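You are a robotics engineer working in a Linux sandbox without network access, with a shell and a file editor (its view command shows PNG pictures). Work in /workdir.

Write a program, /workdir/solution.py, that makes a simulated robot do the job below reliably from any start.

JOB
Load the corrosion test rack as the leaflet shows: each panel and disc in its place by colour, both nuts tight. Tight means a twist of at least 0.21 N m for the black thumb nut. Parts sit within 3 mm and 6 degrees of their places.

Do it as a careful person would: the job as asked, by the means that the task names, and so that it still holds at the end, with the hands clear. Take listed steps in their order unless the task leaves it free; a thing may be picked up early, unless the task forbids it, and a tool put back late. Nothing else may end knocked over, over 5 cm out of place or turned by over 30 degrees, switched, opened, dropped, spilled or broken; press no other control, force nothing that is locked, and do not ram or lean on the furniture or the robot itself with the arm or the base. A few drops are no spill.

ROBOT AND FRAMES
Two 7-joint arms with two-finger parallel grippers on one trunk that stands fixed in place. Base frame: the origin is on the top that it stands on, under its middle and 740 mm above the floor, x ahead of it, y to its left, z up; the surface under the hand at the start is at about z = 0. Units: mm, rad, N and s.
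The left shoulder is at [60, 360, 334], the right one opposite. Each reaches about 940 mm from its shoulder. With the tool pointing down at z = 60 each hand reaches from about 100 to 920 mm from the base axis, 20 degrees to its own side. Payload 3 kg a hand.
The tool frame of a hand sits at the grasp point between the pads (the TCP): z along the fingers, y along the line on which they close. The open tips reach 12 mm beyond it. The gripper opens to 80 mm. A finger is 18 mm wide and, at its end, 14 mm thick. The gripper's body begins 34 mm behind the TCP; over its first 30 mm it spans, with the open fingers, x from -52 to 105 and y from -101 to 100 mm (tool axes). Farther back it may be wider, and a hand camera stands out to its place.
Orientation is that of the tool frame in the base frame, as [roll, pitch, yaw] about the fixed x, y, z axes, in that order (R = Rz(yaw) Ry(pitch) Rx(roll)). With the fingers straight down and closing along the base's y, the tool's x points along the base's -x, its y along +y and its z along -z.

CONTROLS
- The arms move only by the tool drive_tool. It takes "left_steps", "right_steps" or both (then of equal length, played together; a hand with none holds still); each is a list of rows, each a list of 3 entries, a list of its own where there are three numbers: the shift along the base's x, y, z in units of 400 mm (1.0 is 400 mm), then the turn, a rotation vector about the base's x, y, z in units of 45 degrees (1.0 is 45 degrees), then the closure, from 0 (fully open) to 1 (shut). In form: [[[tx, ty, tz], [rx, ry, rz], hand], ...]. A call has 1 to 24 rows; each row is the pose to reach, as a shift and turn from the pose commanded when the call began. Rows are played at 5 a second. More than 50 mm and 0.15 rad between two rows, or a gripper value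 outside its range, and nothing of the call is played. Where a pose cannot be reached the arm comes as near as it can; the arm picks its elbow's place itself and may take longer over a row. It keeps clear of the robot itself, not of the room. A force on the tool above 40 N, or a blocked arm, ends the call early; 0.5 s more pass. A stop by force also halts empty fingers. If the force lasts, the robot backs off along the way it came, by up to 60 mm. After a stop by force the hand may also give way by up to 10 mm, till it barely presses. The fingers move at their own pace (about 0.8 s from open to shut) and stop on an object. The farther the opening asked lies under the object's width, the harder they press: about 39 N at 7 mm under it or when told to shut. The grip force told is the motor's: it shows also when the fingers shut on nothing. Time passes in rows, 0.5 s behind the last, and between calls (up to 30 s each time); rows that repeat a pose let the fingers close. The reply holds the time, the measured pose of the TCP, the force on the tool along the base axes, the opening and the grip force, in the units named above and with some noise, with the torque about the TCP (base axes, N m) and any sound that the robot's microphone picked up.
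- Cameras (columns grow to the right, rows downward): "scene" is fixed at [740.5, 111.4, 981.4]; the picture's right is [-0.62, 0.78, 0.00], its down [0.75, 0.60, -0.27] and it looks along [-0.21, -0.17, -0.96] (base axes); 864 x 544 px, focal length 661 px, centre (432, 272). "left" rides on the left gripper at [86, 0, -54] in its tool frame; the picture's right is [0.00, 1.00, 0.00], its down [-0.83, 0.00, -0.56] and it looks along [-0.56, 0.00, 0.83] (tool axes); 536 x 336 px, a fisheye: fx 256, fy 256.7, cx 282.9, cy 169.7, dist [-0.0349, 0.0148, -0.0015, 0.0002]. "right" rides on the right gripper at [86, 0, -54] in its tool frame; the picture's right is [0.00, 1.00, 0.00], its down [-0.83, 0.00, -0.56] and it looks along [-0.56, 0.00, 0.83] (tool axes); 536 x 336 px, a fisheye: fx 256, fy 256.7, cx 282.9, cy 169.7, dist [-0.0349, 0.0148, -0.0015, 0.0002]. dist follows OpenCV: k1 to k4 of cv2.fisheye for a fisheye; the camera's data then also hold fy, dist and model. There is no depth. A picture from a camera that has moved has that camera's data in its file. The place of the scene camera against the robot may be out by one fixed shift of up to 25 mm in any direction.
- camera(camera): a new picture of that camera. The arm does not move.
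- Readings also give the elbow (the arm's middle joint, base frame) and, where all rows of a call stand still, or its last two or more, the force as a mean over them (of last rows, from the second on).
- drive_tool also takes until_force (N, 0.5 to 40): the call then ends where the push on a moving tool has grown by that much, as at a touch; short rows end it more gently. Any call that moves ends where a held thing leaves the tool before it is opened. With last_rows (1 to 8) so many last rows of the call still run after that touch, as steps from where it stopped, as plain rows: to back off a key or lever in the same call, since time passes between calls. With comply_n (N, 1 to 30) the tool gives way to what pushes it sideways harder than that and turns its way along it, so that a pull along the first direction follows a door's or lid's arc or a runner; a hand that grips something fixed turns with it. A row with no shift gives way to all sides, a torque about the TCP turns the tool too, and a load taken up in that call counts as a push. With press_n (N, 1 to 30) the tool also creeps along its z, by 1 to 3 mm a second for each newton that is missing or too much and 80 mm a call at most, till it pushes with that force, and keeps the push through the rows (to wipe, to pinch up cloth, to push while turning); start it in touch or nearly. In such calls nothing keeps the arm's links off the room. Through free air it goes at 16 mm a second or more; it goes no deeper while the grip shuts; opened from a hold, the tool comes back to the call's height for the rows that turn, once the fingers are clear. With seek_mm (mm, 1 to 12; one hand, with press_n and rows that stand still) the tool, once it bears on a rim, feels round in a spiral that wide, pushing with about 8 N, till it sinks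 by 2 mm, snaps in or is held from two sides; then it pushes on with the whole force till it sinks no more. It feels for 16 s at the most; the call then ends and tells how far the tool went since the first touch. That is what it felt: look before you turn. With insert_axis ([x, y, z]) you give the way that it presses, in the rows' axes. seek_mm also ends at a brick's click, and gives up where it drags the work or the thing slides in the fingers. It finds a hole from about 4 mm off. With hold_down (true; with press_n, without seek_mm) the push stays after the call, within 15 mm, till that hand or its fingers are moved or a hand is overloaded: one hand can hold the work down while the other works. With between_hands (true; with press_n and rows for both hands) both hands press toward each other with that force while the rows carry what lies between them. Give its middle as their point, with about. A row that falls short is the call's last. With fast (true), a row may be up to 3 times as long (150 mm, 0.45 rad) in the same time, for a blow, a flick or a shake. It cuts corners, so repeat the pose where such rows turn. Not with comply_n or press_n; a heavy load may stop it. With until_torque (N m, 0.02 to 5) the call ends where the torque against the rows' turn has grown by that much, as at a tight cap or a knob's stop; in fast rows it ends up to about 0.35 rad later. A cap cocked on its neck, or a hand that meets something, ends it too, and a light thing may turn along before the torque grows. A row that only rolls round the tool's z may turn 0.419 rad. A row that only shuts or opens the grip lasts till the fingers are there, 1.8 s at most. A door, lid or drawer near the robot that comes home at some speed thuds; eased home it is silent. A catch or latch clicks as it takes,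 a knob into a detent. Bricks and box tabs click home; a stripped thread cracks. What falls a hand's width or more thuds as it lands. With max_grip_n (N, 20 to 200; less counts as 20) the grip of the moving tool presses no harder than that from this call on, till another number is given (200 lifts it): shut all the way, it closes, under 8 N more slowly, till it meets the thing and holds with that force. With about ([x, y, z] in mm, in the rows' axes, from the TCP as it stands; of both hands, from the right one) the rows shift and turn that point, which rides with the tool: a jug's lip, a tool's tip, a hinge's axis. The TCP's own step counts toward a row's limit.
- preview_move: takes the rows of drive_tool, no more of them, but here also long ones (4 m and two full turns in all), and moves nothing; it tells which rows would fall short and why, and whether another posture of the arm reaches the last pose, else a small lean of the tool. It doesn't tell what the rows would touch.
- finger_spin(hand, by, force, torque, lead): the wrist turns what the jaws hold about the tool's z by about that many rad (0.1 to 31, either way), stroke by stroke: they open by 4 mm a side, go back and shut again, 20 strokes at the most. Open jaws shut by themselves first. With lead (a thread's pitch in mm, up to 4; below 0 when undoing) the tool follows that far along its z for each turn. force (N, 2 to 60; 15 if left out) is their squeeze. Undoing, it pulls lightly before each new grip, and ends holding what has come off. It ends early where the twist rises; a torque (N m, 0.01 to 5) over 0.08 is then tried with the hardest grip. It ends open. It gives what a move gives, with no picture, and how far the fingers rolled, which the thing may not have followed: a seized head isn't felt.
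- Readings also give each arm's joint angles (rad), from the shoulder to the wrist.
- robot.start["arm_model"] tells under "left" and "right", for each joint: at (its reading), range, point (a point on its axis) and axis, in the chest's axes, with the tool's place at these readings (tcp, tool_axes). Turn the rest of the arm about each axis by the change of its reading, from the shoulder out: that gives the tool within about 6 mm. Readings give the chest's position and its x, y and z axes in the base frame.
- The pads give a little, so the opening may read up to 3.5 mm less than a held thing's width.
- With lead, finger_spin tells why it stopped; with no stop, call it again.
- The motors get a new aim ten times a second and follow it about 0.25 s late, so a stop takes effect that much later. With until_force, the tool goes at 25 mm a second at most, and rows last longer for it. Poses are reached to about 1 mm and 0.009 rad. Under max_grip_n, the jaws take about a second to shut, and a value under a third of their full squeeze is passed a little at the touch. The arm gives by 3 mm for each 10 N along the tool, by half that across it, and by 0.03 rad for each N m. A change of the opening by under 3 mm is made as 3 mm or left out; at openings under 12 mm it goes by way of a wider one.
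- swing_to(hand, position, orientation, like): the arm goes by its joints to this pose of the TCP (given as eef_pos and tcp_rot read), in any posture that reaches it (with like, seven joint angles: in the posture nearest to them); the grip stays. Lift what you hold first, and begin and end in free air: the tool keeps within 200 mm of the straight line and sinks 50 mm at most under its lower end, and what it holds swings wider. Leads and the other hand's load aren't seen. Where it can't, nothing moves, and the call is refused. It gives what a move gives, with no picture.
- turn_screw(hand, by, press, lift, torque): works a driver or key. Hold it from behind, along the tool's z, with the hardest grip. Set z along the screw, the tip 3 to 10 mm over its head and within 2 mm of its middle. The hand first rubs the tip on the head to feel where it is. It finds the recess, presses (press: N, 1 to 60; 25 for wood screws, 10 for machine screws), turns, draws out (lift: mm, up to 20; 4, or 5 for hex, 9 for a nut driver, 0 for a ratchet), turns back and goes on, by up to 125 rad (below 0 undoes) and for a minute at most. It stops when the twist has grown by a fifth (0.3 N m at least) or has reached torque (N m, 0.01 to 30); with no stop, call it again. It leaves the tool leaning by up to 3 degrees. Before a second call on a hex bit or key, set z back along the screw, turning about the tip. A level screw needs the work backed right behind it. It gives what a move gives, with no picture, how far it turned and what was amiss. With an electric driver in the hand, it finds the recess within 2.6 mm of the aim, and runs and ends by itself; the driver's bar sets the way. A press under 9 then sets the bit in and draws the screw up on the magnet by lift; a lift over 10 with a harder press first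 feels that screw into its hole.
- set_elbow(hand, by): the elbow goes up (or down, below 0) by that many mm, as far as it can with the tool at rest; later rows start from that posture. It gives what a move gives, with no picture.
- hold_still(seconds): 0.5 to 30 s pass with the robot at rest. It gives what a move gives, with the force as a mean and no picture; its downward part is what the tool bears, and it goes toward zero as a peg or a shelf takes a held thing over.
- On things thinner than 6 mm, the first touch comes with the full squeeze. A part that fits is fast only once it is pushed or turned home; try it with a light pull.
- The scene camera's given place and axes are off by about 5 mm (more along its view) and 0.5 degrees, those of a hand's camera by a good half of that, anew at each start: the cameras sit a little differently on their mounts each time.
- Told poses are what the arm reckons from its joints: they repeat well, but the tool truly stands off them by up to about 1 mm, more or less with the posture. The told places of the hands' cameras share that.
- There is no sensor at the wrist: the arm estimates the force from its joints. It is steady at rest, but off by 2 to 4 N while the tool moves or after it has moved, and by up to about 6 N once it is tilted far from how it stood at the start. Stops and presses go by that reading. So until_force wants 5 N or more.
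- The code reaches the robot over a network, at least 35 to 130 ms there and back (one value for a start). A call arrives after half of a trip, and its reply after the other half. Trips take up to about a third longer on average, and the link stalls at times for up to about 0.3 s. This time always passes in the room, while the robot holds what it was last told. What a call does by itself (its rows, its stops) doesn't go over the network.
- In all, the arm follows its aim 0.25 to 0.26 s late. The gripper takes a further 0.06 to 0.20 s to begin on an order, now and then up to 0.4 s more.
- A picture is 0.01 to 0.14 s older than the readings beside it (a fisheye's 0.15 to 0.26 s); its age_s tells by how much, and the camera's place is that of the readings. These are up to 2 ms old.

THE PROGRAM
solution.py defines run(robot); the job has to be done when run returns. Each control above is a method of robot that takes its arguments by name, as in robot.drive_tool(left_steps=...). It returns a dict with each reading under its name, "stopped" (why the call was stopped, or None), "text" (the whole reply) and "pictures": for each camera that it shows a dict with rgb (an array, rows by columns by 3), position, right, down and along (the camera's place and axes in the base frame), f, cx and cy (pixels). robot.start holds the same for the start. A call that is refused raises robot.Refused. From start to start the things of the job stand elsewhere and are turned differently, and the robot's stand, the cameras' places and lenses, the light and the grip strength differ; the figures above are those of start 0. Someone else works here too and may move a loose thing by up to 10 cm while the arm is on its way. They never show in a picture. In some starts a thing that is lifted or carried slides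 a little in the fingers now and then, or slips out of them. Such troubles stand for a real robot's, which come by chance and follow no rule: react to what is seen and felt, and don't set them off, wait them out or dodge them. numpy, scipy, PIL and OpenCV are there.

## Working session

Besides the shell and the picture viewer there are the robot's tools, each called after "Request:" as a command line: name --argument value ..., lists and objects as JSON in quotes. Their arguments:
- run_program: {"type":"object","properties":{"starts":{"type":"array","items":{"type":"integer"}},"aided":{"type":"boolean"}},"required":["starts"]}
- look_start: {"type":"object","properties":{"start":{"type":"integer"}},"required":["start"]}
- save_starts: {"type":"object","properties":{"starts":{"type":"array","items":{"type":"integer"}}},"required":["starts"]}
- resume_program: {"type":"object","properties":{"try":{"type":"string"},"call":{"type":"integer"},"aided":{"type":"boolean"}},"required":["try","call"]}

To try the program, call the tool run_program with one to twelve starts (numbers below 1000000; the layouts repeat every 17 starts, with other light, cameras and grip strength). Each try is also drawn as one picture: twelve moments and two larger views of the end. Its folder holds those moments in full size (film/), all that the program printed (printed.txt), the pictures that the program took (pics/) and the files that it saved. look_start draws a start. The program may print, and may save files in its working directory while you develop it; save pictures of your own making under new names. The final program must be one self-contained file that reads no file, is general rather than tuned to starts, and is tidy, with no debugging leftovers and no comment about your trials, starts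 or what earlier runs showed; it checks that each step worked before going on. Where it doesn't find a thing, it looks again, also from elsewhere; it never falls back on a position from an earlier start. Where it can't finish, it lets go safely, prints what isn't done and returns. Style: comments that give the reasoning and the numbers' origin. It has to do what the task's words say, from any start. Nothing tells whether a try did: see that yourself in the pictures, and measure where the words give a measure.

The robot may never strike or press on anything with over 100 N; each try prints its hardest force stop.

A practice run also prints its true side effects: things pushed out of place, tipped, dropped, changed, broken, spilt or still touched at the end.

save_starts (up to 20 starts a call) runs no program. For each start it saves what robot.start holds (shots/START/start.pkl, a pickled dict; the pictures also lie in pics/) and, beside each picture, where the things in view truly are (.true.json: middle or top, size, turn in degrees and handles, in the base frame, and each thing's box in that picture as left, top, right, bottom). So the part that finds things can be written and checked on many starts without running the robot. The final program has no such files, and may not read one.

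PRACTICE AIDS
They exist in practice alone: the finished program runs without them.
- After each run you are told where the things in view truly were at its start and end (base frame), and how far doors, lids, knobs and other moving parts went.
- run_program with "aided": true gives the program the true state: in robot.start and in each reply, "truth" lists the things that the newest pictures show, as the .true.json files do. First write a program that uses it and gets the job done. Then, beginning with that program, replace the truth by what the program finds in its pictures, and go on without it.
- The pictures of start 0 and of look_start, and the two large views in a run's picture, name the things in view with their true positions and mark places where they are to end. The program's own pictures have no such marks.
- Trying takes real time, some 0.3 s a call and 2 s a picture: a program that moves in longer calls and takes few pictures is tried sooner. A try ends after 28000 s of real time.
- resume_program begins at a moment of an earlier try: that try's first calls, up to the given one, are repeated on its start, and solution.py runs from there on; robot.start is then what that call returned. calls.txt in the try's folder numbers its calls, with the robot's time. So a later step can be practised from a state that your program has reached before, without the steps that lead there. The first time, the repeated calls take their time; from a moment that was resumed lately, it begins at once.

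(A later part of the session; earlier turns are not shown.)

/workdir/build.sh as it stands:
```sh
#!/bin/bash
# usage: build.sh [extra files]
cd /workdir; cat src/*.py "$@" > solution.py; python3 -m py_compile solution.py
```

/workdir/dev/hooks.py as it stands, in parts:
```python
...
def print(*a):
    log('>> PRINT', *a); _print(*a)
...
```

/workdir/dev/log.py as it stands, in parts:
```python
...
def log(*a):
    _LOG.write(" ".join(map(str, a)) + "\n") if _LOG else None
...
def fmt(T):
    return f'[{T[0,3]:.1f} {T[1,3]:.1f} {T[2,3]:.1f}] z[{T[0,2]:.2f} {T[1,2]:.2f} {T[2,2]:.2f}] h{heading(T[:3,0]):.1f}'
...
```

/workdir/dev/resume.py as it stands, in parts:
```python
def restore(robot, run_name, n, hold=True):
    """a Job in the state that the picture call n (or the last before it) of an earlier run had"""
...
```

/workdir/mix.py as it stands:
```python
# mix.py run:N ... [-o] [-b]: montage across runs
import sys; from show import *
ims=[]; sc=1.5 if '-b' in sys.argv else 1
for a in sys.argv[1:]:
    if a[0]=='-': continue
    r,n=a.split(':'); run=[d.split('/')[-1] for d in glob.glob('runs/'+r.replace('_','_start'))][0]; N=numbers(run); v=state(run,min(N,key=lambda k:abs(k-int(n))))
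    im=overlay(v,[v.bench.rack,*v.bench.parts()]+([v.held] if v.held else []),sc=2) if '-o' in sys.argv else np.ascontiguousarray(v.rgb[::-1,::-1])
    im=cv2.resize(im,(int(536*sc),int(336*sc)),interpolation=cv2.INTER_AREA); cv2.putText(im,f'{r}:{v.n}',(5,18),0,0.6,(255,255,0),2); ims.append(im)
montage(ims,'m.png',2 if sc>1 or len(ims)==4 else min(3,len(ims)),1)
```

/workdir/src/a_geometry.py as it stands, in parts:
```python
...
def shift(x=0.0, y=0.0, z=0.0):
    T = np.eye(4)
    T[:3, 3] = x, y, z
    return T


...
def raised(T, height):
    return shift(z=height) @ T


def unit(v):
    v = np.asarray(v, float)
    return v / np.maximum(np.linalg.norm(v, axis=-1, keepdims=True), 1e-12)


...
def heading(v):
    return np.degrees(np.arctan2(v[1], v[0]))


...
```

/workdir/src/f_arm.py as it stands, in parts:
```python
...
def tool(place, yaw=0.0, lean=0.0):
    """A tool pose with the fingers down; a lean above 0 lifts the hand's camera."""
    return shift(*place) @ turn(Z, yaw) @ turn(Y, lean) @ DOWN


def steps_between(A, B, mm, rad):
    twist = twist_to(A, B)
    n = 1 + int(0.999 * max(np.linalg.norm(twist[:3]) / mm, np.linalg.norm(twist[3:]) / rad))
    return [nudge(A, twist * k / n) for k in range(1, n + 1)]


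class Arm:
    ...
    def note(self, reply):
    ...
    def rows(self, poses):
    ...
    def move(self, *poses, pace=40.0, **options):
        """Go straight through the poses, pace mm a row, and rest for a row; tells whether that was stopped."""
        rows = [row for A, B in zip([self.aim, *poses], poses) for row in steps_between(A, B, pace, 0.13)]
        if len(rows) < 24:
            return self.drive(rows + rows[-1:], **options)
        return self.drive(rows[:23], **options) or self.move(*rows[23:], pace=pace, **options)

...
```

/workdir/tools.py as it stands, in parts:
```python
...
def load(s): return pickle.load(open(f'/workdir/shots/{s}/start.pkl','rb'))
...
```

```bash
cd /workdir && cat > /tmp/b.py <<'E'
import glob,re
for f in sorted(glob.glob('/workdir/runs/02[0-9]_*/log.txt')):
    t0=0; prev=''
    for l in open(f):
        m=re.match(r'#(\d+) t(\d+) (\w+) (\w) n(\d+)',l)
        if m:
            t=int(m.group(2)); n=int(m.group(5))
            if m.group(3)=='drive' and n>=8 and t-t0<n*0.2-1.0 and 'stopped' not in l: print(f.split('/')[-2],prev[:130].strip(),'\n    ',l[:130].strip())
            t0=t; prev=l
E
python3 /tmp/b.py | head -40; grep -c 'other arm' runs/02*/log.txt | grep -v ':0'; ls runs/027_start209 | grep -v pkl; sed -n 238,246p runs/027_start209/calls.txt | cut -c1-300
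```

```text
020_start52 #483 t463 drive r n24  p[236.8, 115.7, 151.4] F[0.6, -1.6, -1.7] T-0.15 e[58, -141, 577] gap11.0/0 
     #496 t465 drive r n24  p[237.1, 115.1, 174.0] F[2.0, -0.4, -0.1] T-0.07 e[65, -154, 587] gap11.0/0
020_start52 #496 t465 drive r n24  p[237.1, 115.1, 174.0] F[2.0, -0.4, -0.1] T-0.07 e[65, -154, 587] gap11.0/0 
     #498 t466 drive r n24  p[237.1, 115.2, 173.9] F[1.7, -0.3, 0.1] T-0.08 e[65, -154, 587] gap11.0/0
023_start97 #588 t1366 drive r n4  p[265.1, 347.8, 83.4] F[0.9, -1.2, -2.5] T0.07 q[1.0, 0.8, 0.3, 1.6, 0.2, 0.4, -1.1] gap62.2/0 
     #589 t1368 drive r n23  p[265.2, 348.4, 294.4] F[1.2, -1.0, -1.8] T0.12 q[0.6, 0.6, 0.7, 1.6, -0.1, 0.8, -0.8] gap62.2/0
023_start97 #639 t1402 drive r n4  p[265.1, 347.6, 81.5] F[1.4, -0.2, -1.5] T0.06 q[1.0, 0.8, 0.3, 1.6, 0.0, 0.5, -1.0] gap62.2/0 
     #640 t1405 drive r n23  p[265.5, 347.0, 281.4] F[1.4, -0.7, -1.8] T0.01 q[0.6, 0.7, 0.8, 1.6, -0.3, 0.9, -0.7] gap62.2/0
023_start97 #687 t1443 drive r n4  p[264.8, 348.7, 81.8] F[0.8, -0.5, -2.1] T0.05 q[0.8, 1.0, 0.6, 1.5, -0.5, 0.8, -0.6] gap62.2/0 
     #688 t1446 drive r n23  p[264.2, 348.5, 249.5] F[1.7, -0.4, -1.4] T0.11 q[0.5, 1.0, 1.1, 1.4, -0.8, 1.2, -0.4] gap62.2/0
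023_start97 #739 t1482 drive r n4  p[264.8, 347.6, 81.9] F[2.0, -0.6, -2.6] T0.0 q[0.9, 0.9, 0.4, 1.6, -0.1, 0.5, -0.9] gap62.6/0 
     #740 t1484 drive r n23  p[264.5, 347.8, 280.1] F[2.3, -1.4, -2.5] T-0.01 q[0.6, 0.7, 0.8, 1.6, -0.3, 0.9, -0.7] gap62.6/0
023_start97 #787 t1522 drive r n4  p[264.7, 349.1, 81.8] F[1.3, 0.0, -2.0] T-0.03 q[0.8, 1.0, 0.6, 1.5, -0.5, 0.7, -0.6] gap62.2/0 
     #788 t1524 drive r n23  p[264.4, 348.5, 251.8] F[2.1, 0.2, -2.3] T-0.04 q[0.5, 0.9, 1.1, 1.4, -0.7, 1.1, -0.5] gap62.2/0
023_start97 #839 t1560 drive r n4  p[264.4, 348.3, 82.5] F[2.3, -0.8, -1.5] T0.01 q[0.8, 0.9, 0.6, 1.5, -0.5, 0.7, -0.6] gap62.4/0 
     #840 t1562 drive r n23  p[264.2, 348.1, 251.1] F[1.7, -1.2, -2.1] T0.03 q[0.5, 1.0, 1.1, 1.4, -0.8, 1.2, -0.4] gap62.4/0
023_start97 #891 t1599 drive r n4  p[264.6, 348.2, 82.0] F[1.1, -0.1, -1.6] T-0.15 q[0.8, 0.9, 0.6, 1.5, -0.5, 0.7, -0.6] gap62.2/0 
     #892 t1601 drive r n23  p[264.3, 348.3, 250.1] F[1.6, -0.2, -2.8] T0.07 q[0.5, 0.9, 1.1, 1.4, -0.8, 1.1, -0.5] gap62.2/0
023_start97 #943 t1637 drive r n4  p[264.6, 348.7, 81.9] F[2.1, 0.8, -2.3] T0.03 q[0.8, 1.0, 0.6, 1.5, -0.5, 0.7, -0.6] gap62.2/0 
     #944 t1639 drive r n23  p[264.3, 348.1, 250.0] F[2.9, -0.3, -2.5] T0.06 q[0.5, 0.9, 1.1, 1.4, -0.8, 1.1, -0.5] gap62.2/0
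023_start97 #995 t1675 drive r n4  p[264.5, 348.4, 81.9] F[1.7, 0.0, -2.5] T0.04 q[0.8, 1.0, 0.6, 1.5, -0.5, 0.7, -0.6] gap62.2/0 
     #996 t1678 drive r n23  p[264.7, 348.5, 251.2] F[1.9, -1.4, -1.8] T0.04 q[0.5, 0.9, 1.1, 1.4, -0.7, 1.1, -0.5] gap62.2/0
023_start97 #1047 t1714 drive r n4  p[264.6, 348.9, 82.0] F[1.4, 0.5, -2.2] T0.03 q[0.8, 0.9, 0.6, 1.5, -0.5, 0.7, -0.6] gap62.2/0 
     #1048 t1717 drive r n23  p[264.2, 348.0, 251.8] F[1.4, -0.5, -0.9] T-0.01 q[0.5, 0.9, 1.1, 1.4, -0.8, 1.1, -0.5] gap62.2/0
023_start97 #1099 t1754 drive r n4  p[264.4, 348.4, 81.4] F[1.2, 1.5, -2.0] T0.14 q[0.8, 0.9, 0.6, 1.5, -0.5, 0.7, -0.6] gap62.2/0 
     #1100 t1757 drive r n23  p[265.1, 348.0, 249.4] F[1.0, -0.7, -2.0] T-0.01 q[0.5, 0.9, 1.1, 1.4, -0.7, 1.1, -0.5] gap62.2/0
027_start204 #551 t1071 drive r n2  p[530.5, 223.0, 82.5] F[-3.3, 1.7, 2.7] T0.2 q[0.8, 1.2, 0.3, 0.8, -0.5, 1.4, -0.7] gap70.8/0 
     #552 t1073 drive r n23  p[529.5, 221.6, 266.3] F[-1.2, 0.1, 2.4] T-0.08 q[0.9, 1.1, 0.3, 0.4, -0.5, 1.8, -0.8] gap70.8/0
027_start204 #991 t1391 drive r n2  p[530.7, 222.9, 83.5] F[-1.8, -1.2, 0.2] T0.09 q[0.7, 1.2, 0.5, 0.8, -0.7, 1.5, -0.6] gap70.8/0 
     #992 t1393 drive r n23  p[529.5, 222.0, 246.9] F[-3.1, -0.1, -0.3] T0.03 q[0.8, 1.2, 0.4, 0.5, -0.6, 1.8, -0.8] gap70.8/0
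027_start206 #254 t534 drive r n4  p[631.0, 8.9, 104.1] F[-1.1, 0.9, -1.3] T-0.16 q[0.3, 1.2, 0.4, 0.9, 0.2, 1.7, -0.8] gap11.2/0 
     #255 t536 drive r n24  p[630.0, 8.4, 295.7] F[0.8, 0.6, -1.1] T0.03 q[0.3, 1.1, 0.5, 0.5, 0.2, 2.1, -0.7] gap11.2/0
027_start209 #241 t500 drive r n4  p[268.7, -4.8, 136.9] F[-1.2, 0.2, 0.5] T-0.3 q[0.2, 0.1, 0.6, 2.8, -1.1, -0.1, -0.5] gap10.9/0 
     #242 t500 drive r n23  p[268.8, -4.7, 139.1] F[0.9, 1.0, 0.0] T-0.23 q[0.2, 0.0, 0.6, 2.8, -1.1, -0.1, -0.5] gap10.9/0
027_start209 #528 t1032 drive r n4  p[243.2, 234.5, 72.5] F[-1.0, 0.9, 0.1] T-0.32 q[0.8, 0.6, 0.4, 2.0, -0.5, 0.5, -2.9] gap36.8/0 
     #529 t1034 drive r n23  p[243.4, 233.7, 272.1] F[-1.8, 2.2, 0.2] T-0.19 q[0.7, 0.3, 0.6, 1.9, -0.2, 0.9, -3.0] gap36.8/0
runs/020_start52/log.txt:190
runs/021_start52/log.txt:10
runs/022_start52/log.txt:7
runs/023_start97/log.txt:299
runs/026_start109/log.txt:8
runs/027_start204/log.txt:507
runs/027_start205/log.txt:9
runs/027_start206/log.txt:23
runs/027_start209/log.txt:24
calls.txt
film
film.png
log.txt
pics
printed.txt
solution.py
238 495.9 s drive_tool
239 496.9 s drive_tool
240 497.8 s drive_tool
241 499.6 s drive_tool
242 500.5 s drive_tool
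243 500.5 s preview_move
244 500.6 s preview_move
245 500.6 s preview_move
246 500.7 s preview_move
```

```bash
cd /workdir && python3 mix.py 027_210:93 027_210:98 027_210:104 027_210:107
```

```text
(no output)
```

View /workdir/v/m.png

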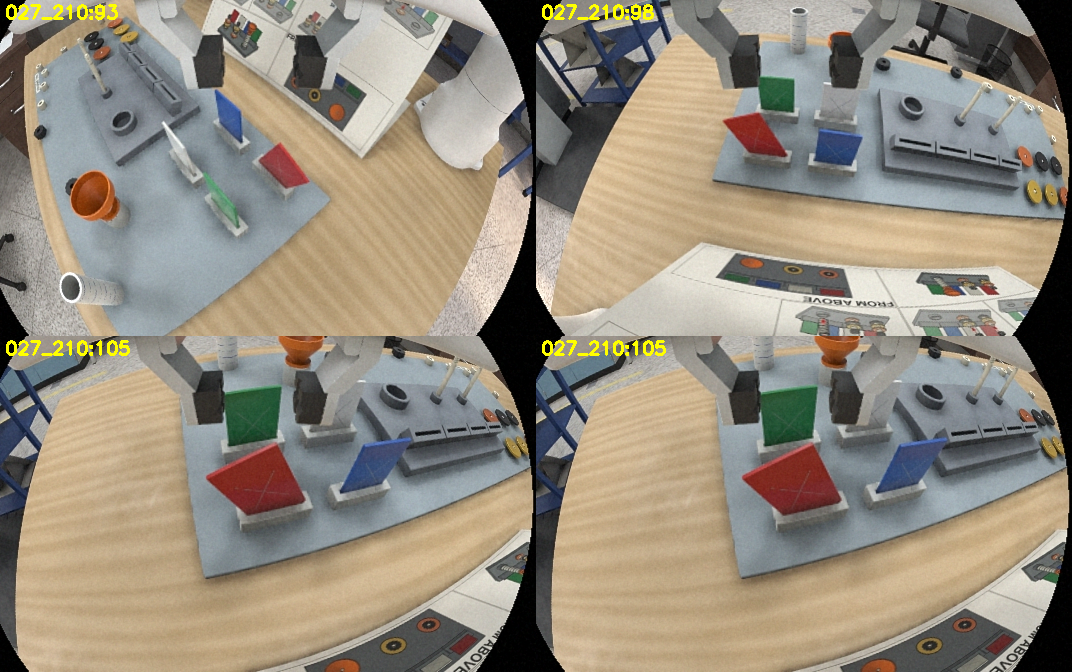

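```bash
cd /workdir && grep -h 'PRINT.*slipped' runs/02[0-6]_*/log.txt runs/01*/log.txt 2>/dev/null | sed 's/.*the \(.*\) slipped.*/\1/' | sort | uniq -c; grep -l 'PRINT.*slipped' runs/02[0-6]_*/log.txt | tr '\n' ' '; ls -d runs/02[0-6]_* | wc -l; python3 - <<'E'
from tools import *
st=load(0); print(np.round(st['arm_model']['right']['range'],2).tolist())
E
cat ed.py
```

```text
      1 blue panel
      2 brass disc
      2 copper disc
      1 green panel
      3 orange funnel
      3 steel disc
      1 white panel
      3 white spacer
runs/020_start0/log.txt runs/022_start70/log.txt runs/023_start101/log.txt runs/023_start90/log.txt runs/026_start108/log.txt 27
[[-2.86, 2.86], [-1.73, 1.73], [-2.86, 2.86], [0.1, 3.04], [-2.86, 2.86], [-0.58, 3.12], [-3.65, 2.08]]
A='src/f_arm.py'; K='src/b_kit.py'; F='src/e_find.py'; J='src/h_job.py'; P='src/g_plan.py'; V='src/c_view.py'; G='src/a_geometry.py'; D='src/d_fit.py'
def sub(path, old, new, count=1):
    s=open(path).read(); assert old in s, (path, old); open(path,'w').write(s.replace(old,new,count))
def between(path, a, b, new):
    s=open(path).read(); i=s.index(a); j=s.index(b,i); open(path,'w').write(s[:i]+new+s[j:])
```

```bash
cd /workdir && for f in $(grep -l 'PRINT.*panel slipped' runs/0[012]*/log.txt | grep -v 027); do echo $f; grep -B5 -A14 'PRINT.*panel slipped' $f | grep -E '^>>|gap0\.|gap3\.' | cut -c1-170; done; python3 np1.py
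```

```text
runs/015_start67/log.txt
>> inspect white panel [308.6 -36.2 27.4] z[-0.71 0.71 -0.00] h-51.7 -> None 0.00 0.00
>> find white spacer 4s 
>> pick raised the white panel slipped out of the fingers
>> PRINT Trying again: the white panel slipped out of the fingers.
>> find white panel 12s 0.36 [770, -103, 10] t90
runs/020_start0/log.txt
#190 t403 drive l n4  p[458.8, 300.4, 104.8] F[2.3, 0.4, 1.2] T-0.02 e[162, 339, 644] gap0.0/30 stopped in row 4: the held thing left the tool 
>> pick raised the green panel slipped out of the fingers
>> PRINT Trying again: the green panel slipped out of the fingers.
>> find green panel 4s 0.75 [458, 300, 48] t0H
>> find green panel 2s 0.75 [459, 300, 48] t0H
>> inspect green panel [458.1 300.0 48.1] z[0.00 0.00 1.00] h-0.6 H -> green panel [459.3 300.2 48.2] z[-0.01 -0.00 1.00] h-0.6 H
runs/022_start70/log.txt
#191 t421 drive r n1 max_grip_n=200.0 p[322.4, -42.5, 98.8] F[1.0, -0.4, -1.8] T-0.02 q[0.5, 0.2, 0.5, 2.8, 0.6, -0.3, -2.0] gap3.0/24  
#192 t423 drive r n4  p[321.1, -42.5, 128.3] F[-0.8, -1.1, -2.3] T-0.14 q[0.5, 0.1, 0.5, 2.9, 0.7, -0.2, -2.0] gap0.0/19 stopped in row 4: the held thing left the tool 
>> pick raised the blue panel slipped out of the fingers
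>> PRINT Trying again: the blue panel slipped out of the fingers.
>> SEATED blue panel in slot 3 2 [-1.13 -2.12  2.64] [1.49 0.56 1.41] 0.56 0.50 False
>> recognise blue panel [331.2 -33.8 72.3] z[-0.23 -0.27 0.94] h45.9 -> [328.0 -34.2 72.3] z[-0.24 -0.27 0.93] h44.6 0.59
027_start204 112 red panel [-152.  130.   10.] 90 {'leaflet': 60}
027_start204 224 green panel [-183.   98.    2.] 90 {'leaflet': 60}
027_start204 927 orange funnel [ 32. 180.  26.] 72 {'reach': 16, 'onward': 22, 'body-large': 12, 'body-small': 6}
027_start205 119 red panel [-83. 274.  10.] 90 {'body-small': 22, 'body-large': 38}
027_start205 219 green panel [-81. 244.  11.] 89 {'fingers': 28, 'body-small': 4, 'body-large': 24}
027_start206 130 red panel [-116.  276.   51.] 90 {'body-large': 26, 'body-small': 38}
027_start206 290 blue panel [ 127. -118.    9.] 90 {'fingers': 26, 'body-large': 24, 'body-small': 10}
027_start206 329 green panel [  1. 298.  18.] 79 {'body-large': 56}
027_start207 114 red panel [-166.  129.   10.] 90 {'leaflet': 30, 'body-small': 8, 'fingers': 4, 'body-large': 18}
027_start208 228 blue panel [-163.  242.   10.] 90 {'leaflet': 60}
027_start209 214 blue panel [-156.   17.    9.] 90 {'leaflet': 60}
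027_start209 558 white tube [ 61. 300.  23.] 90 {'body-large': 60}
027_start209 558 white tube [ 61. 300.  23.] 90 {'body-large': 60}
027_start210 661 blue panel [-154.  114.   10.] 90 {'leaflet': 60}
027_start210 1075 orange funnel [-18.  32.  43.] 69 {'body-small': 52, 'body-large': 4}
027_start210 1075 orange funnel [-18.  32.  43.] 69 {'body-small': 52, 'body-large': 4}
```

View /workdir/v/m.png

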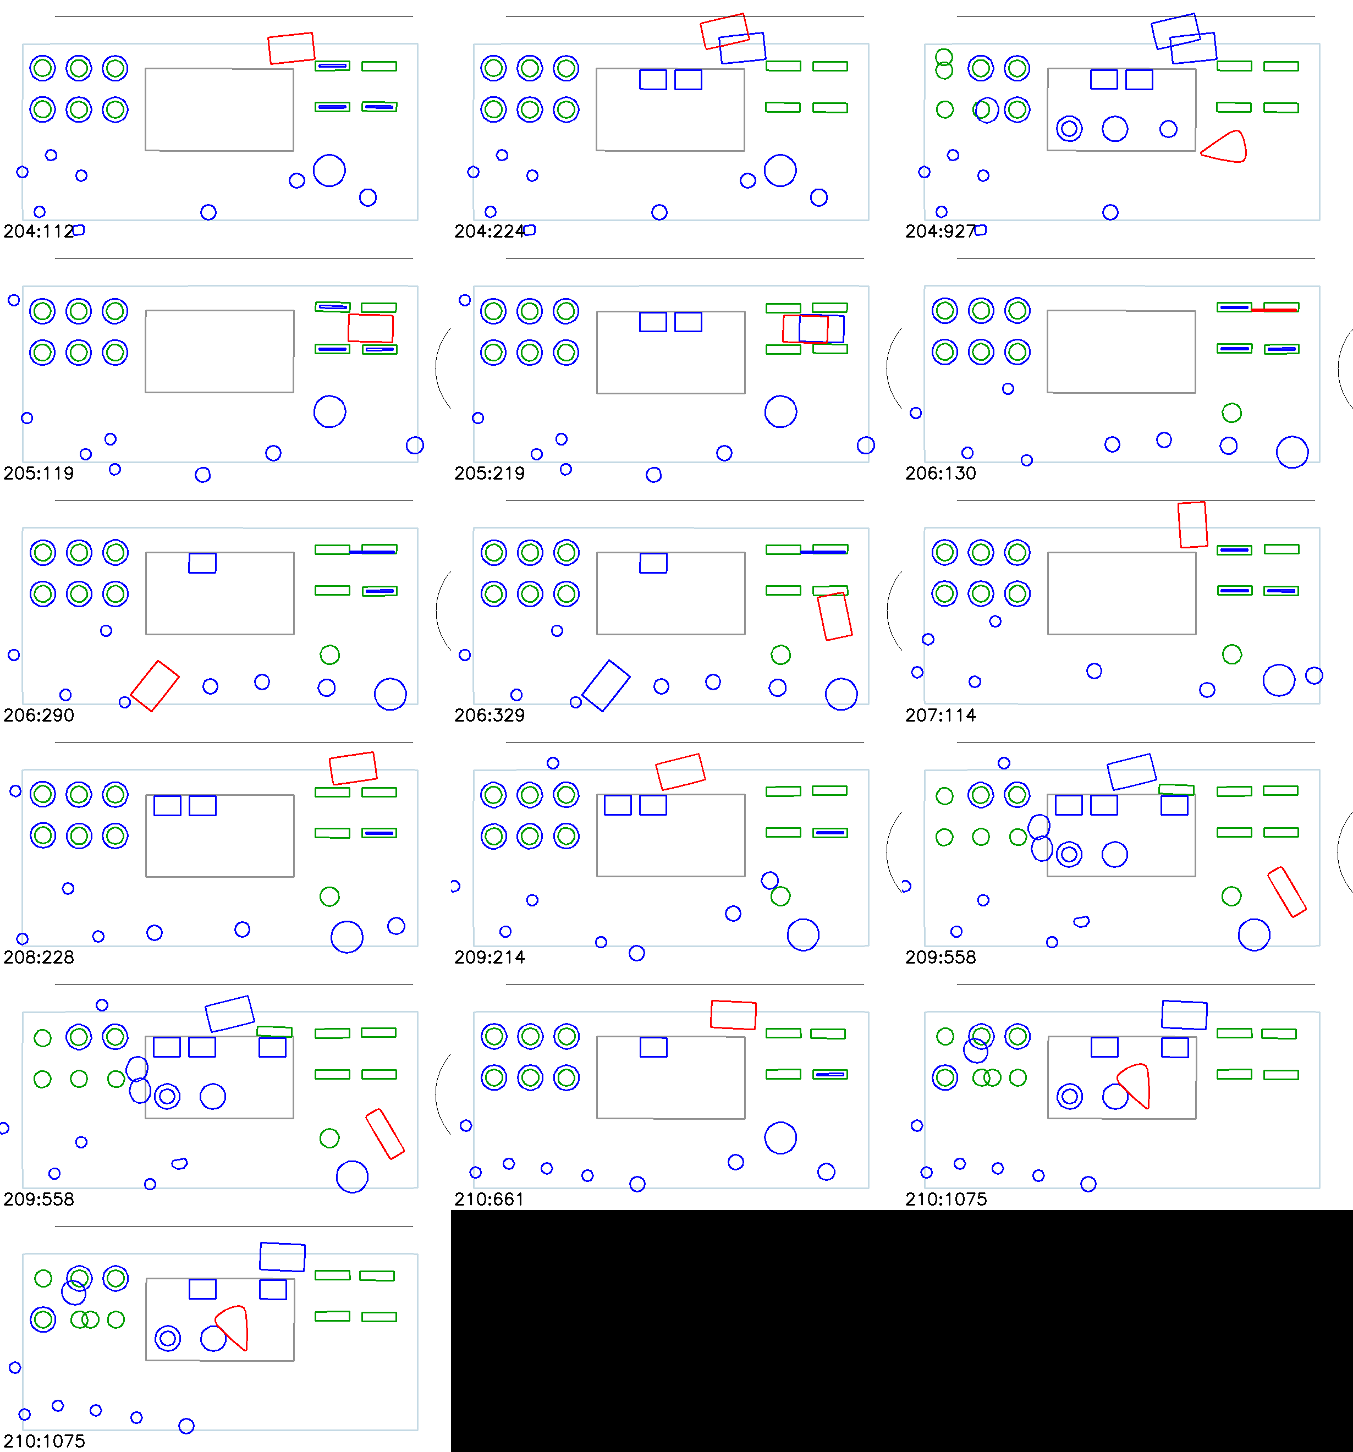

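```bash
cd /workdir
python3 t20.py; cat sl.py
```

```text
84 3_88:92r 3.5 | 3_98:195g -4.0 | 6_106:206g 4.0 | 6_108:91r 3.5 | 6_112:128w -4.0 | 6_112:164b -3.5 | 6_112:200g -4.0 | 7_206:205b 14.0 | 7_206:222b 26.0 | 7_206:231b 39.5 | 7_206:240b 39.5 | 7_208:173w 3.5 | 7_208:245g 5.0
import glob,re,sys,numpy as np
V=lambda s: np.array([float(x) for x in s.split()])
for f in sorted(sum((glob.glob(f'runs/{a}*/log.txt') for a in sys.argv[1:]),[])):
    last=None
    for l in open(f):
        if l.startswith('>> PICKED') and 'held [' in l: last=(l.split()[3]+' '+l.split()[4],V(re.search(r'held \[([^]]*)\]',l).group(1)))
        if l.startswith('>> HANDED'): last=None
        if l.startswith('>> sight') and last:
            s=V(re.search(r'sight \[([^]]*)\]',l).group(1)); t=re.search(r'TRUE held \[([^]]*)\]',l); t=V(t.group(1)) if t else None
            if np.linalg.norm(s-last[1])>3 or t is not None and np.linalg.norm(t-last[1])>2.5:
                print(f[5:17],last[0],'pick',last[1],'seen',(s-last[1]).round(1),'true',None if t is None else (t-last[1]).round(1), re.search(r'agree \S+ \S+',l).group(0))
            last=None
```

View /workdir/v/m.png

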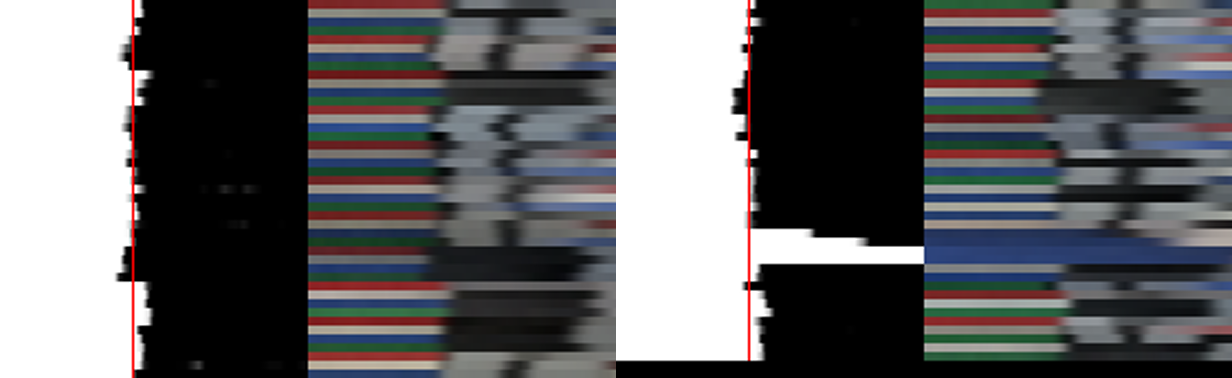

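```bash
cd /workdir && cat > exp/e32.py <<'E'
def experiment(robot):
    job = restore(robot, '027_start209', 241, hold=False)
    R, L = job.arms
    def pv(name, poses):
        r = robot.preview_move(right_steps=R.rows(poses)); log('>>', name, r['text'][:500])
    log('>>', R.joints, fmt(R.pose), R.elbow)
    up = raised(R.aim, 160)
    pv('up', steps_between(R.aim, up, 40, 0.13))
    out = np.r_[unit((R.aim[:3, 3] - R.shoulder)[:2]), 0]
    pv('up+out', steps_between(R.aim, shift(*(60 * out)) @ up, 40, 0.13))
    pv('up+x', steps_between(R.aim, shift(60) @ up, 40, 0.13))
    pv('up+level', steps_between(R.aim, tool(up[:3, 3], heading(-up[:3, 0])), 40, 0.13))
    R.move(up); log('>>', R.reply['text'][:700])
    R.move(shift(60) @ up); log('>>', R.reply['text'][:300])
E
./build.sh dev/log.py dev/hooks.py dev/resume.py exp/e32.py; grep -n 'TRUE held' runs/027_start206/log.txt | sed -n 3,8p | cut -c1-220; grep -h -A8 'sight.*' runs/026_*/log.txt | grep -B8 'LOWER.*panel' | grep -c TOUCH
```

```text
238:>> sight [-0.0 -0.1 37.6] z[-0.00 0.00 -1.00] h-90.5 agree 0.61 0.68 0.52 True rack [392.6 -17.8 0.0] z[0.00 0.00 1.00] h44.8 TRUE held [ 3.2  0.  42.7] tilt 29
249:>> sight [-0.0 -0.3 37.8] z[-0.00 -0.00 -1.00] h-89.7 agree 0.73 0.72 0.56 True rack [392.6 -18.0 0.0] z[0.00 0.00 1.00] h44.8 TRUE held [ 8.4 -0.2 40.4] tilt 34
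260:>> sight [-0.0 -0.5 37.9] z[-0.00 0.00 -1.00] h-89.3 agree 0.73 0.75 0.56 True rack [392.4 -18.2 0.0] z[0.00 0.00 1.00] h44.8 TRUE held [ 8.  -1.  39.9] tilt 35
394:>> sight [-2.0 -0.3 4.9] z[0.01 0.01 -1.00] h-179.8 agree 0.71 0.72 0.51 True rack [392.5 -18.2 0.0] z[0.00 0.00 1.00] h44.9 TRUE held [-0.8  0.1  4.7] tilt 1
452:>> sight [1.3 -0.3 8.8] z[0.14 -0.01 -0.99] h-179.9 agree 0.68 0.71 0.55 True rack [392.2 -18.3 0.0] z[0.00 0.00 1.00] h44.7 TRUE held [ 1.  -0.4 10. ] tilt 12
21
```

Request:
resume_program --try "027_start209" --call 241

```text
start 209: the program ran to its end; ended at 502 s after 8 calls; force stops 0; side effects: none; picture: runs/028_start209/film.png
truly, at the start (base frame, mm): steel disc middle [573.0, -199.0, 20.0], turned 135.0 degrees; nylon spacer middle [727.0, -109.0, 16.0], turned -85.0 degrees; copper disc middle [567.0, -298.0, 20.0], turned 135.0 degrees; nylon spacer middle [450.0, -263.0, 8.0], turned 101.0 degrees; brass disc middle [474.0, -205.0, 20.0], turned 135.0 degrees; nylon spacer middle [736.0, -232.0, 8.0], turned -8.0 degrees; steel disc middle [620.0, -245.0, 20.0], turned 135.0 degrees; nylon spacer middle [619.0, 30.0, 16.0], turned -102.0 degrees; copper disc middle [527.0, -152.0, 20.0], turned 135.0 degrees; nylon spacer middle [701.0, -369.0, 8.0], turned -158.0 degrees; brass disc middle [520.0, -252.0, 20.0], turned 135.0 degrees; nylon spacer middle [653.0, -113.0, 16.0], turned -129.0 degrees; red scribed panel middle [131.0, 131.0, 48.0], turned 135.0 degrees; white scribed panel middle [244.0, 124.0, 48.0], turned 135.0 degrees; blue scribed panel middle [191.0, 71.0, 48.0], turned 135.0 degrees; green scribed panel middle [184.0, 184.0, 48.0], turned 135.0 degrees
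truly, at the end (base frame, mm): steel disc middle [573.0, -199.0, 20.0], turned 135.0 degrees; nylon spacer middle [727.0, -109.0, 16.0], turned -85.0 degrees; copper disc middle [567.0, -298.0, 20.0], turned 135.0 degrees; nylon spacer middle [450.0, -263.0, 8.0], turned 101.0 degrees; brass disc middle [474.0, -205.0, 20.0], turned 135.0 degrees; nylon spacer middle [736.0, -232.0, 8.0], turned -8.0 degrees; steel disc middle [620.0, -245.0, 20.0], turned 135.0 degrees; nylon spacer middle [619.0, 30.0, 16.0], turned -102.0 degrees; copper disc middle [527.0, -152.0, 20.0], turned 135.0 degrees; nylon spacer middle [701.0, -369.0, 8.0], turned -158.0 degrees; brass disc middle [520.0, -252.0, 20.0], turned 135.0 degrees; nylon spacer middle [653.0, -113.0, 16.0], turned -129.0 degrees; red scribed panel middle [421.0, -125.0, 69.0], turned 135.0 degrees; white scribed panel middle [376.0, -80.0, 69.0], turned 135.0 degrees; blue scribed panel middle [297.0, -86.0, 10.0], turned -121.0 degrees; green scribed panel middle [286.0, 11.0, 69.0], turned 135.0 degrees
```

```bash
cd /workdir && grep '>>' runs/028_start209/log.txt | cut -c1-620; sed -n 226,250p runs/027_start206/log.txt | cut -c1-170
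```

```text
>> [ 0.229  0.054  0.552  2.793 -1.086 -0.126 -0.503] [269.1 -4.7 137.0] z[0.15 0.35 -0.93] h-42.4 [ 134.9 -298.   646.1]
>> up right hand would fall short: row 1, 2, 3, 4 (row 1: the arm can't take that pose from this posture; short by 36.0 mm and 0.0 rad; another posture of the arm reaches the last pose)
>> up+out right hand would fall short: row 1, 2, 3 (row 1: the arm can't take that pose from this posture; short by 30.0 mm and 0.0 rad; another posture of the arm reaches the last pose)
>> up+x right hand would fall short: row 1, 2, 3 (row 1: the arm can't take that pose from this posture; short by 30.0 mm and 0.0 rad; another posture of the arm reaches the last pose)
>> up+level right hand would fall short: row 1, 2, 3, 4 (row 1: the arm can't take that pose from this posture; short by 38.0 mm and 0.087 rad; another posture of the arm reaches the last pose)
>> t: 501.1
>> t: 501.9
#212 t479 drive r n2  p[312.5, -37.2, 121.4] F[-1.2, -1.7, -0.7] T0.21 q[-0.3, 0.1, 1.2, 2.7, -1.4, 0.3, -0.2] gap2.1/31  
#213 t480 drive r n6 until_force=9 p[312.6, -36.7, 120.1] F[-0.6, 0.3, -1.5] T0.22 q[-0.3, 0.1, 1.2, 2.7, -1.4, 0.3, -0.1] gap2.1/31 stopped in row 2: TOUCH 
#214 t481 drive r n2  p[311.4, -38.4, 121.4] F[-1.5, 1.2, -1.3] T0.29 q[-0.3, 0.1, 1.2, 2.7, -1.4, 0.3, -0.2] gap2.1/31  
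#215 t482 drive r n6 until_force=9 p[311.1, -38.3, 119.3] F[-1.7, 0.9, -0.3] T0.21 q[-0.3, 0.1, 1.2, 2.7, -1.4, 0.3, -0.1] gap2.1/31 stopped in row 3: TOUCH 
#216 t483 drive r n2  p[313.7, -36.6, 121.8] F[-5.1, 1.4, -1.5] T0.27 q[-0.3, 0.1, 1.2, 2.7, -1.4, 0.3, -0.2] gap2.1/31  
#217 t484 drive r n6 until_force=9 p[313.3, -35.6, 120.1] F[-6.2, 1.2, 1.9] T0.32 q[-0.3, 0.1, 1.2, 2.7, -1.4, 0.4, -0.2] gap2.1/31 stopped in row 3: TOUCH 
#218 t485 drive r n2  p[310.8, -39.6, 120.4] F[-3.5, 3.6, -0.9] T0.33 q[-0.3, 0.1, 1.2, 2.7, -1.4, 0.3, -0.1] gap2.1/32  
#219 t486 drive r n6 until_force=9 p[311.8, -38.2, 119.0] F[-3.3, 2.1, -1.5] T0.36 q[-0.3, 0.1, 1.2, 2.7, -1.4, 0.4, -0.1] gap2.1/31 stopped in row 3: TOUCH 
#220 t487 drive r n2  p[310.0, -42.4, 128.6] F[-1.3, 1.7, -1.6] T0.23 q[-0.3, -0.0, 1.2, 2.7, -1.3, 0.3, -0.2] gap2.1/31  
>> LOWER blue panel in slot 3 False
#221 t488 drive r n2  p[310.9, -40.3, 125.3] F[-3.1, 1.2, 0.3] T0.26 q[-0.3, 0.0, 1.2, 2.7, -1.3, 0.3, -0.2] gap2.1/30  
#222 camera right
>> sight [-0.0 -0.1 37.6] z[-0.00 0.00 -1.00] h-90.5 agree 0.61 0.68 0.52 True rack [392.6 -17.8 0.0] z[0.00 0.00 1.00] h44.8 TRUE held [ 3.2  0.  42.7] tilt 29
#223 t489 drive r n2  p[309.3, -39.6, 129.7] F[-0.3, -0.5, -1.0] T0.15 q[-0.3, -0.0, 1.2, 2.7, -1.3, 0.3, -0.2] gap2.1/31  
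#224 t491 drive r n6 until_force=9 p[311.5, -37.4, 119.2] F[-0.9, -0.8, -1.2] T0.18 q[-0.3, 0.1, 1.2, 2.7, -1.4, 0.4, -0.1] gap2.1/31  
#225 t493 drive r n5 until_force=18 p[304.7, -30.0, 118.3] F[0.5, -0.8, -0.7] T0.19 q[-0.3, 0.1, 1.2, 2.7, -1.4, 0.4, -0.1] gap2.1/31  
#226 t494 drive r n8 until_force=18 p[310.3, -36.2, 118.9] F[-0.3, -0.8, -0.9] T0.12 q[-0.4, 0.2, 1.1, 2.7, -1.5, 0.2, -0.2] gap2.1/30 stopped in row 6: TOUCH 
#227 t496 drive r n6 until_force=18 p[310.8, -36.0, 118.6] F[-1.5, -0.2, 1.8] T0.13 q[-0.4, 0.2, 1.1, 2.7, -1.5, 0.2, -0.2] gap2.3/32 stopped in row 4: TOUCH 
#228 t497 drive r n7 until_force=9 p[310.5, -35.4, 118.3] F[-0.6, -0.7, -0.5] T0.21 q[-0.4, 0.2, 1.1, 2.7, -1.6, 0.2, -0.2] gap2.3/32 stopped in row 2: TOUCH 
#229 t498 drive r n3  p[307.2, -38.4, 130.7] F[-0.5, -0.1, -1.8] T0.13 q[-0.5, 0.1, 1.2, 2.7, -1.3, 0.1, -0.3] gap2.3/31  
>> LOWER blue panel in slot 3 False
#230 t499 drive r n3  p[305.9, -39.1, 134.4] F[-2.9, 0.9, -1.5] T0.24 q[-0.4, -0.1, 1.2, 2.8, -1.1, 0.2, -0.4] gap2.3/31  
#231 camera right
>> sight [-0.0 -0.3 37.8] z[-0.00 -0.00 -1.00] h-89.7 agree 0.73 0.72 0.56 True rack [392.6 -18.0 0.0] z[0.00 0.00 1.00] h44.8 TRUE held [ 8.4 -0.2 40.4] tilt 34
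#232 t500 drive r n2  p[305.9, -38.7, 130.5] F[-6.2, 2.7, 0.2] T0.28 q[-0.5, -0.1, 1.3, 2.8, -1.2, 0.2, -0.3] gap2.3/31  
```

```bash
cd /workdir && cat > exp/e32.py <<'E'
def experiment(robot):
    job = restore(robot, '027_start209', 241, hold=False)
    R, L = job.arms
    def pv(name, poses):
        r = robot.preview_move(right_steps=R.rows(poses[-24:])); log('>>', name, r['text'][:130].replace('right hand would',''))
    up = raised(R.aim, 160); level = tool(R.aim[:3, 3], heading(-R.aim[:3, 0]))
    pv('up slow', steps_between(R.aim, up, 8, 0.13))
    pv('level, up', steps_between(R.aim, level, 40, 0.13) + steps_between(level, raised(level, 160), 40, 0.13))
    for name, v in (('+x', X), ('-x', -X), ('+y', Y), ('-y', -Y)):
        a = shift(*(30 * v)) @ R.aim
        pv(name, [a] + steps_between(a, raised(a, 160), 40, 0.13))
    for by in (-30, 60):
        R.note(robot.set_elbow(hand='right', by=by)); log('>> elbow', by, R.joints, R.elbow)
        pv('up', steps_between(R.aim, up, 40, 0.13))
E
./build.sh dev/log.py dev/hooks.py dev/resume.py exp/e32.py
```

```text
(no output)
```

Request:
resume_program --try "027_start209" --call 241

```text
start 209: the program ran to its end; ended at 502 s after 12 calls; force stops 0; side effects: none; picture: runs/029_start209/film.png
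truly, at the start (base frame, mm): steel disc middle [573.0, -199.0, 20.0], turned 135.0 degrees; nylon spacer middle [727.0, -109.0, 16.0], turned -85.0 degrees; copper disc middle [567.0, -298.0, 20.0], turned 135.0 degrees; nylon spacer middle [450.0, -263.0, 8.0], turned 101.0 degrees; brass disc middle [474.0, -205.0, 20.0], turned 135.0 degrees; nylon spacer middle [736.0, -232.0, 8.0], turned -8.0 degrees; steel disc middle [620.0, -245.0, 20.0], turned 135.0 degrees; nylon spacer middle [619.0, 30.0, 16.0], turned -102.0 degrees; copper disc middle [527.0, -152.0, 20.0], turned 135.0 degrees; nylon spacer middle [701.0, -369.0, 8.0], turned -158.0 degrees; brass disc middle [520.0, -252.0, 20.0], turned 135.0 degrees; nylon spacer middle [653.0, -113.0, 16.0], turned -129.0 degrees; red scribed panel middle [131.0, 131.0, 48.0], turned 135.0 degrees; white scribed panel middle [244.0, 124.0, 48.0], turned 135.0 degrees; blue scribed panel middle [191.0, 71.0, 48.0], turned 135.0 degrees; green scribed panel middle [184.0, 184.0, 48.0], turned 135.0 degrees
truly, at the end (base frame, mm): steel disc middle [573.0, -199.0, 20.0], turned 135.0 degrees; nylon spacer middle [727.0, -109.0, 16.0], turned -85.0 degrees; copper disc middle [567.0, -298.0, 20.0], turned 135.0 degrees; nylon spacer middle [450.0, -263.0, 8.0], turned 101.0 degrees; brass disc middle [474.0, -205.0, 20.0], turned 135.0 degrees; nylon spacer middle [736.0, -232.0, 8.0], turned -8.0 degrees; steel disc middle [620.0, -245.0, 20.0], turned 135.0 degrees; nylon spacer middle [619.0, 30.0, 16.0], turned -102.0 degrees; copper disc middle [527.0, -152.0, 20.0], turned 135.0 degrees; nylon spacer middle [701.0, -369.0, 8.0], turned -158.0 degrees; brass disc middle [520.0, -252.0, 20.0], turned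 135.0 degrees; nylon spacer middle [653.0, -113.0, 16.0], turned -129.0 degrees; red scribed panel middle [421.0, -125.0, 69.0], turned 135.0 degrees; white scribed panel middle [376.0, -80.0, 69.0], turned 135.0 degrees; blue scribed panel middle [297.0, -86.0, 10.0], turned -121.0 degrees; green scribed panel middle [286.0, 11.0, 69.0], turned 135.0 degrees
```

```bash
cd /workdir && grep '>>' runs/029_start209/log.txt | cut -c1-220
```

```text
>> up slow  fall short: row 1, 2, 3, 4 (row 1: the arm can't take that pose from this posture; short by 4.0 mm and 0.0 rad; a
>> level, up  fall short: row 1, 2, 3, 4, 5 (row 1: the arm can't take that pose from this posture; short by 0.0 mm and 0.122 r
>> +x every row is in reach
>> -x  fall short: row 2 (row 2: the arm can't take that pose from this posture; short by 35.0 mm and 0.0 rad; another p
>> +y  fall short: row 2 (row 2: the arm can't take that pose from this posture; short by 26.0 mm and 0.0 rad; another p
>> -y  fall short: row 2, 3, 4, 5 (row 2: the arm can't take that pose from this posture; short by 38.0 mm and 0.0 rad; 
>> elbow -30 [ 0.23   0.054  0.55   2.793 -1.087 -0.126 -0.501] [ 134.9 -298.   646.1]
>> up  fall short: row 1, 2, 3, 4 (row 1: the arm can't take that pose from this posture; short by 36.0 mm and 0.0 rad; 
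>> elbow 60 [ 0.23   0.054  0.55   2.793 -1.087 -0.126 -0.501] [ 134.9 -298.   646.1]
>> up  fall short: row 1, 2, 3, 4 (row 1: the arm can't take that pose from this posture; short by 36.0 mm and 0.0 rad; 
```

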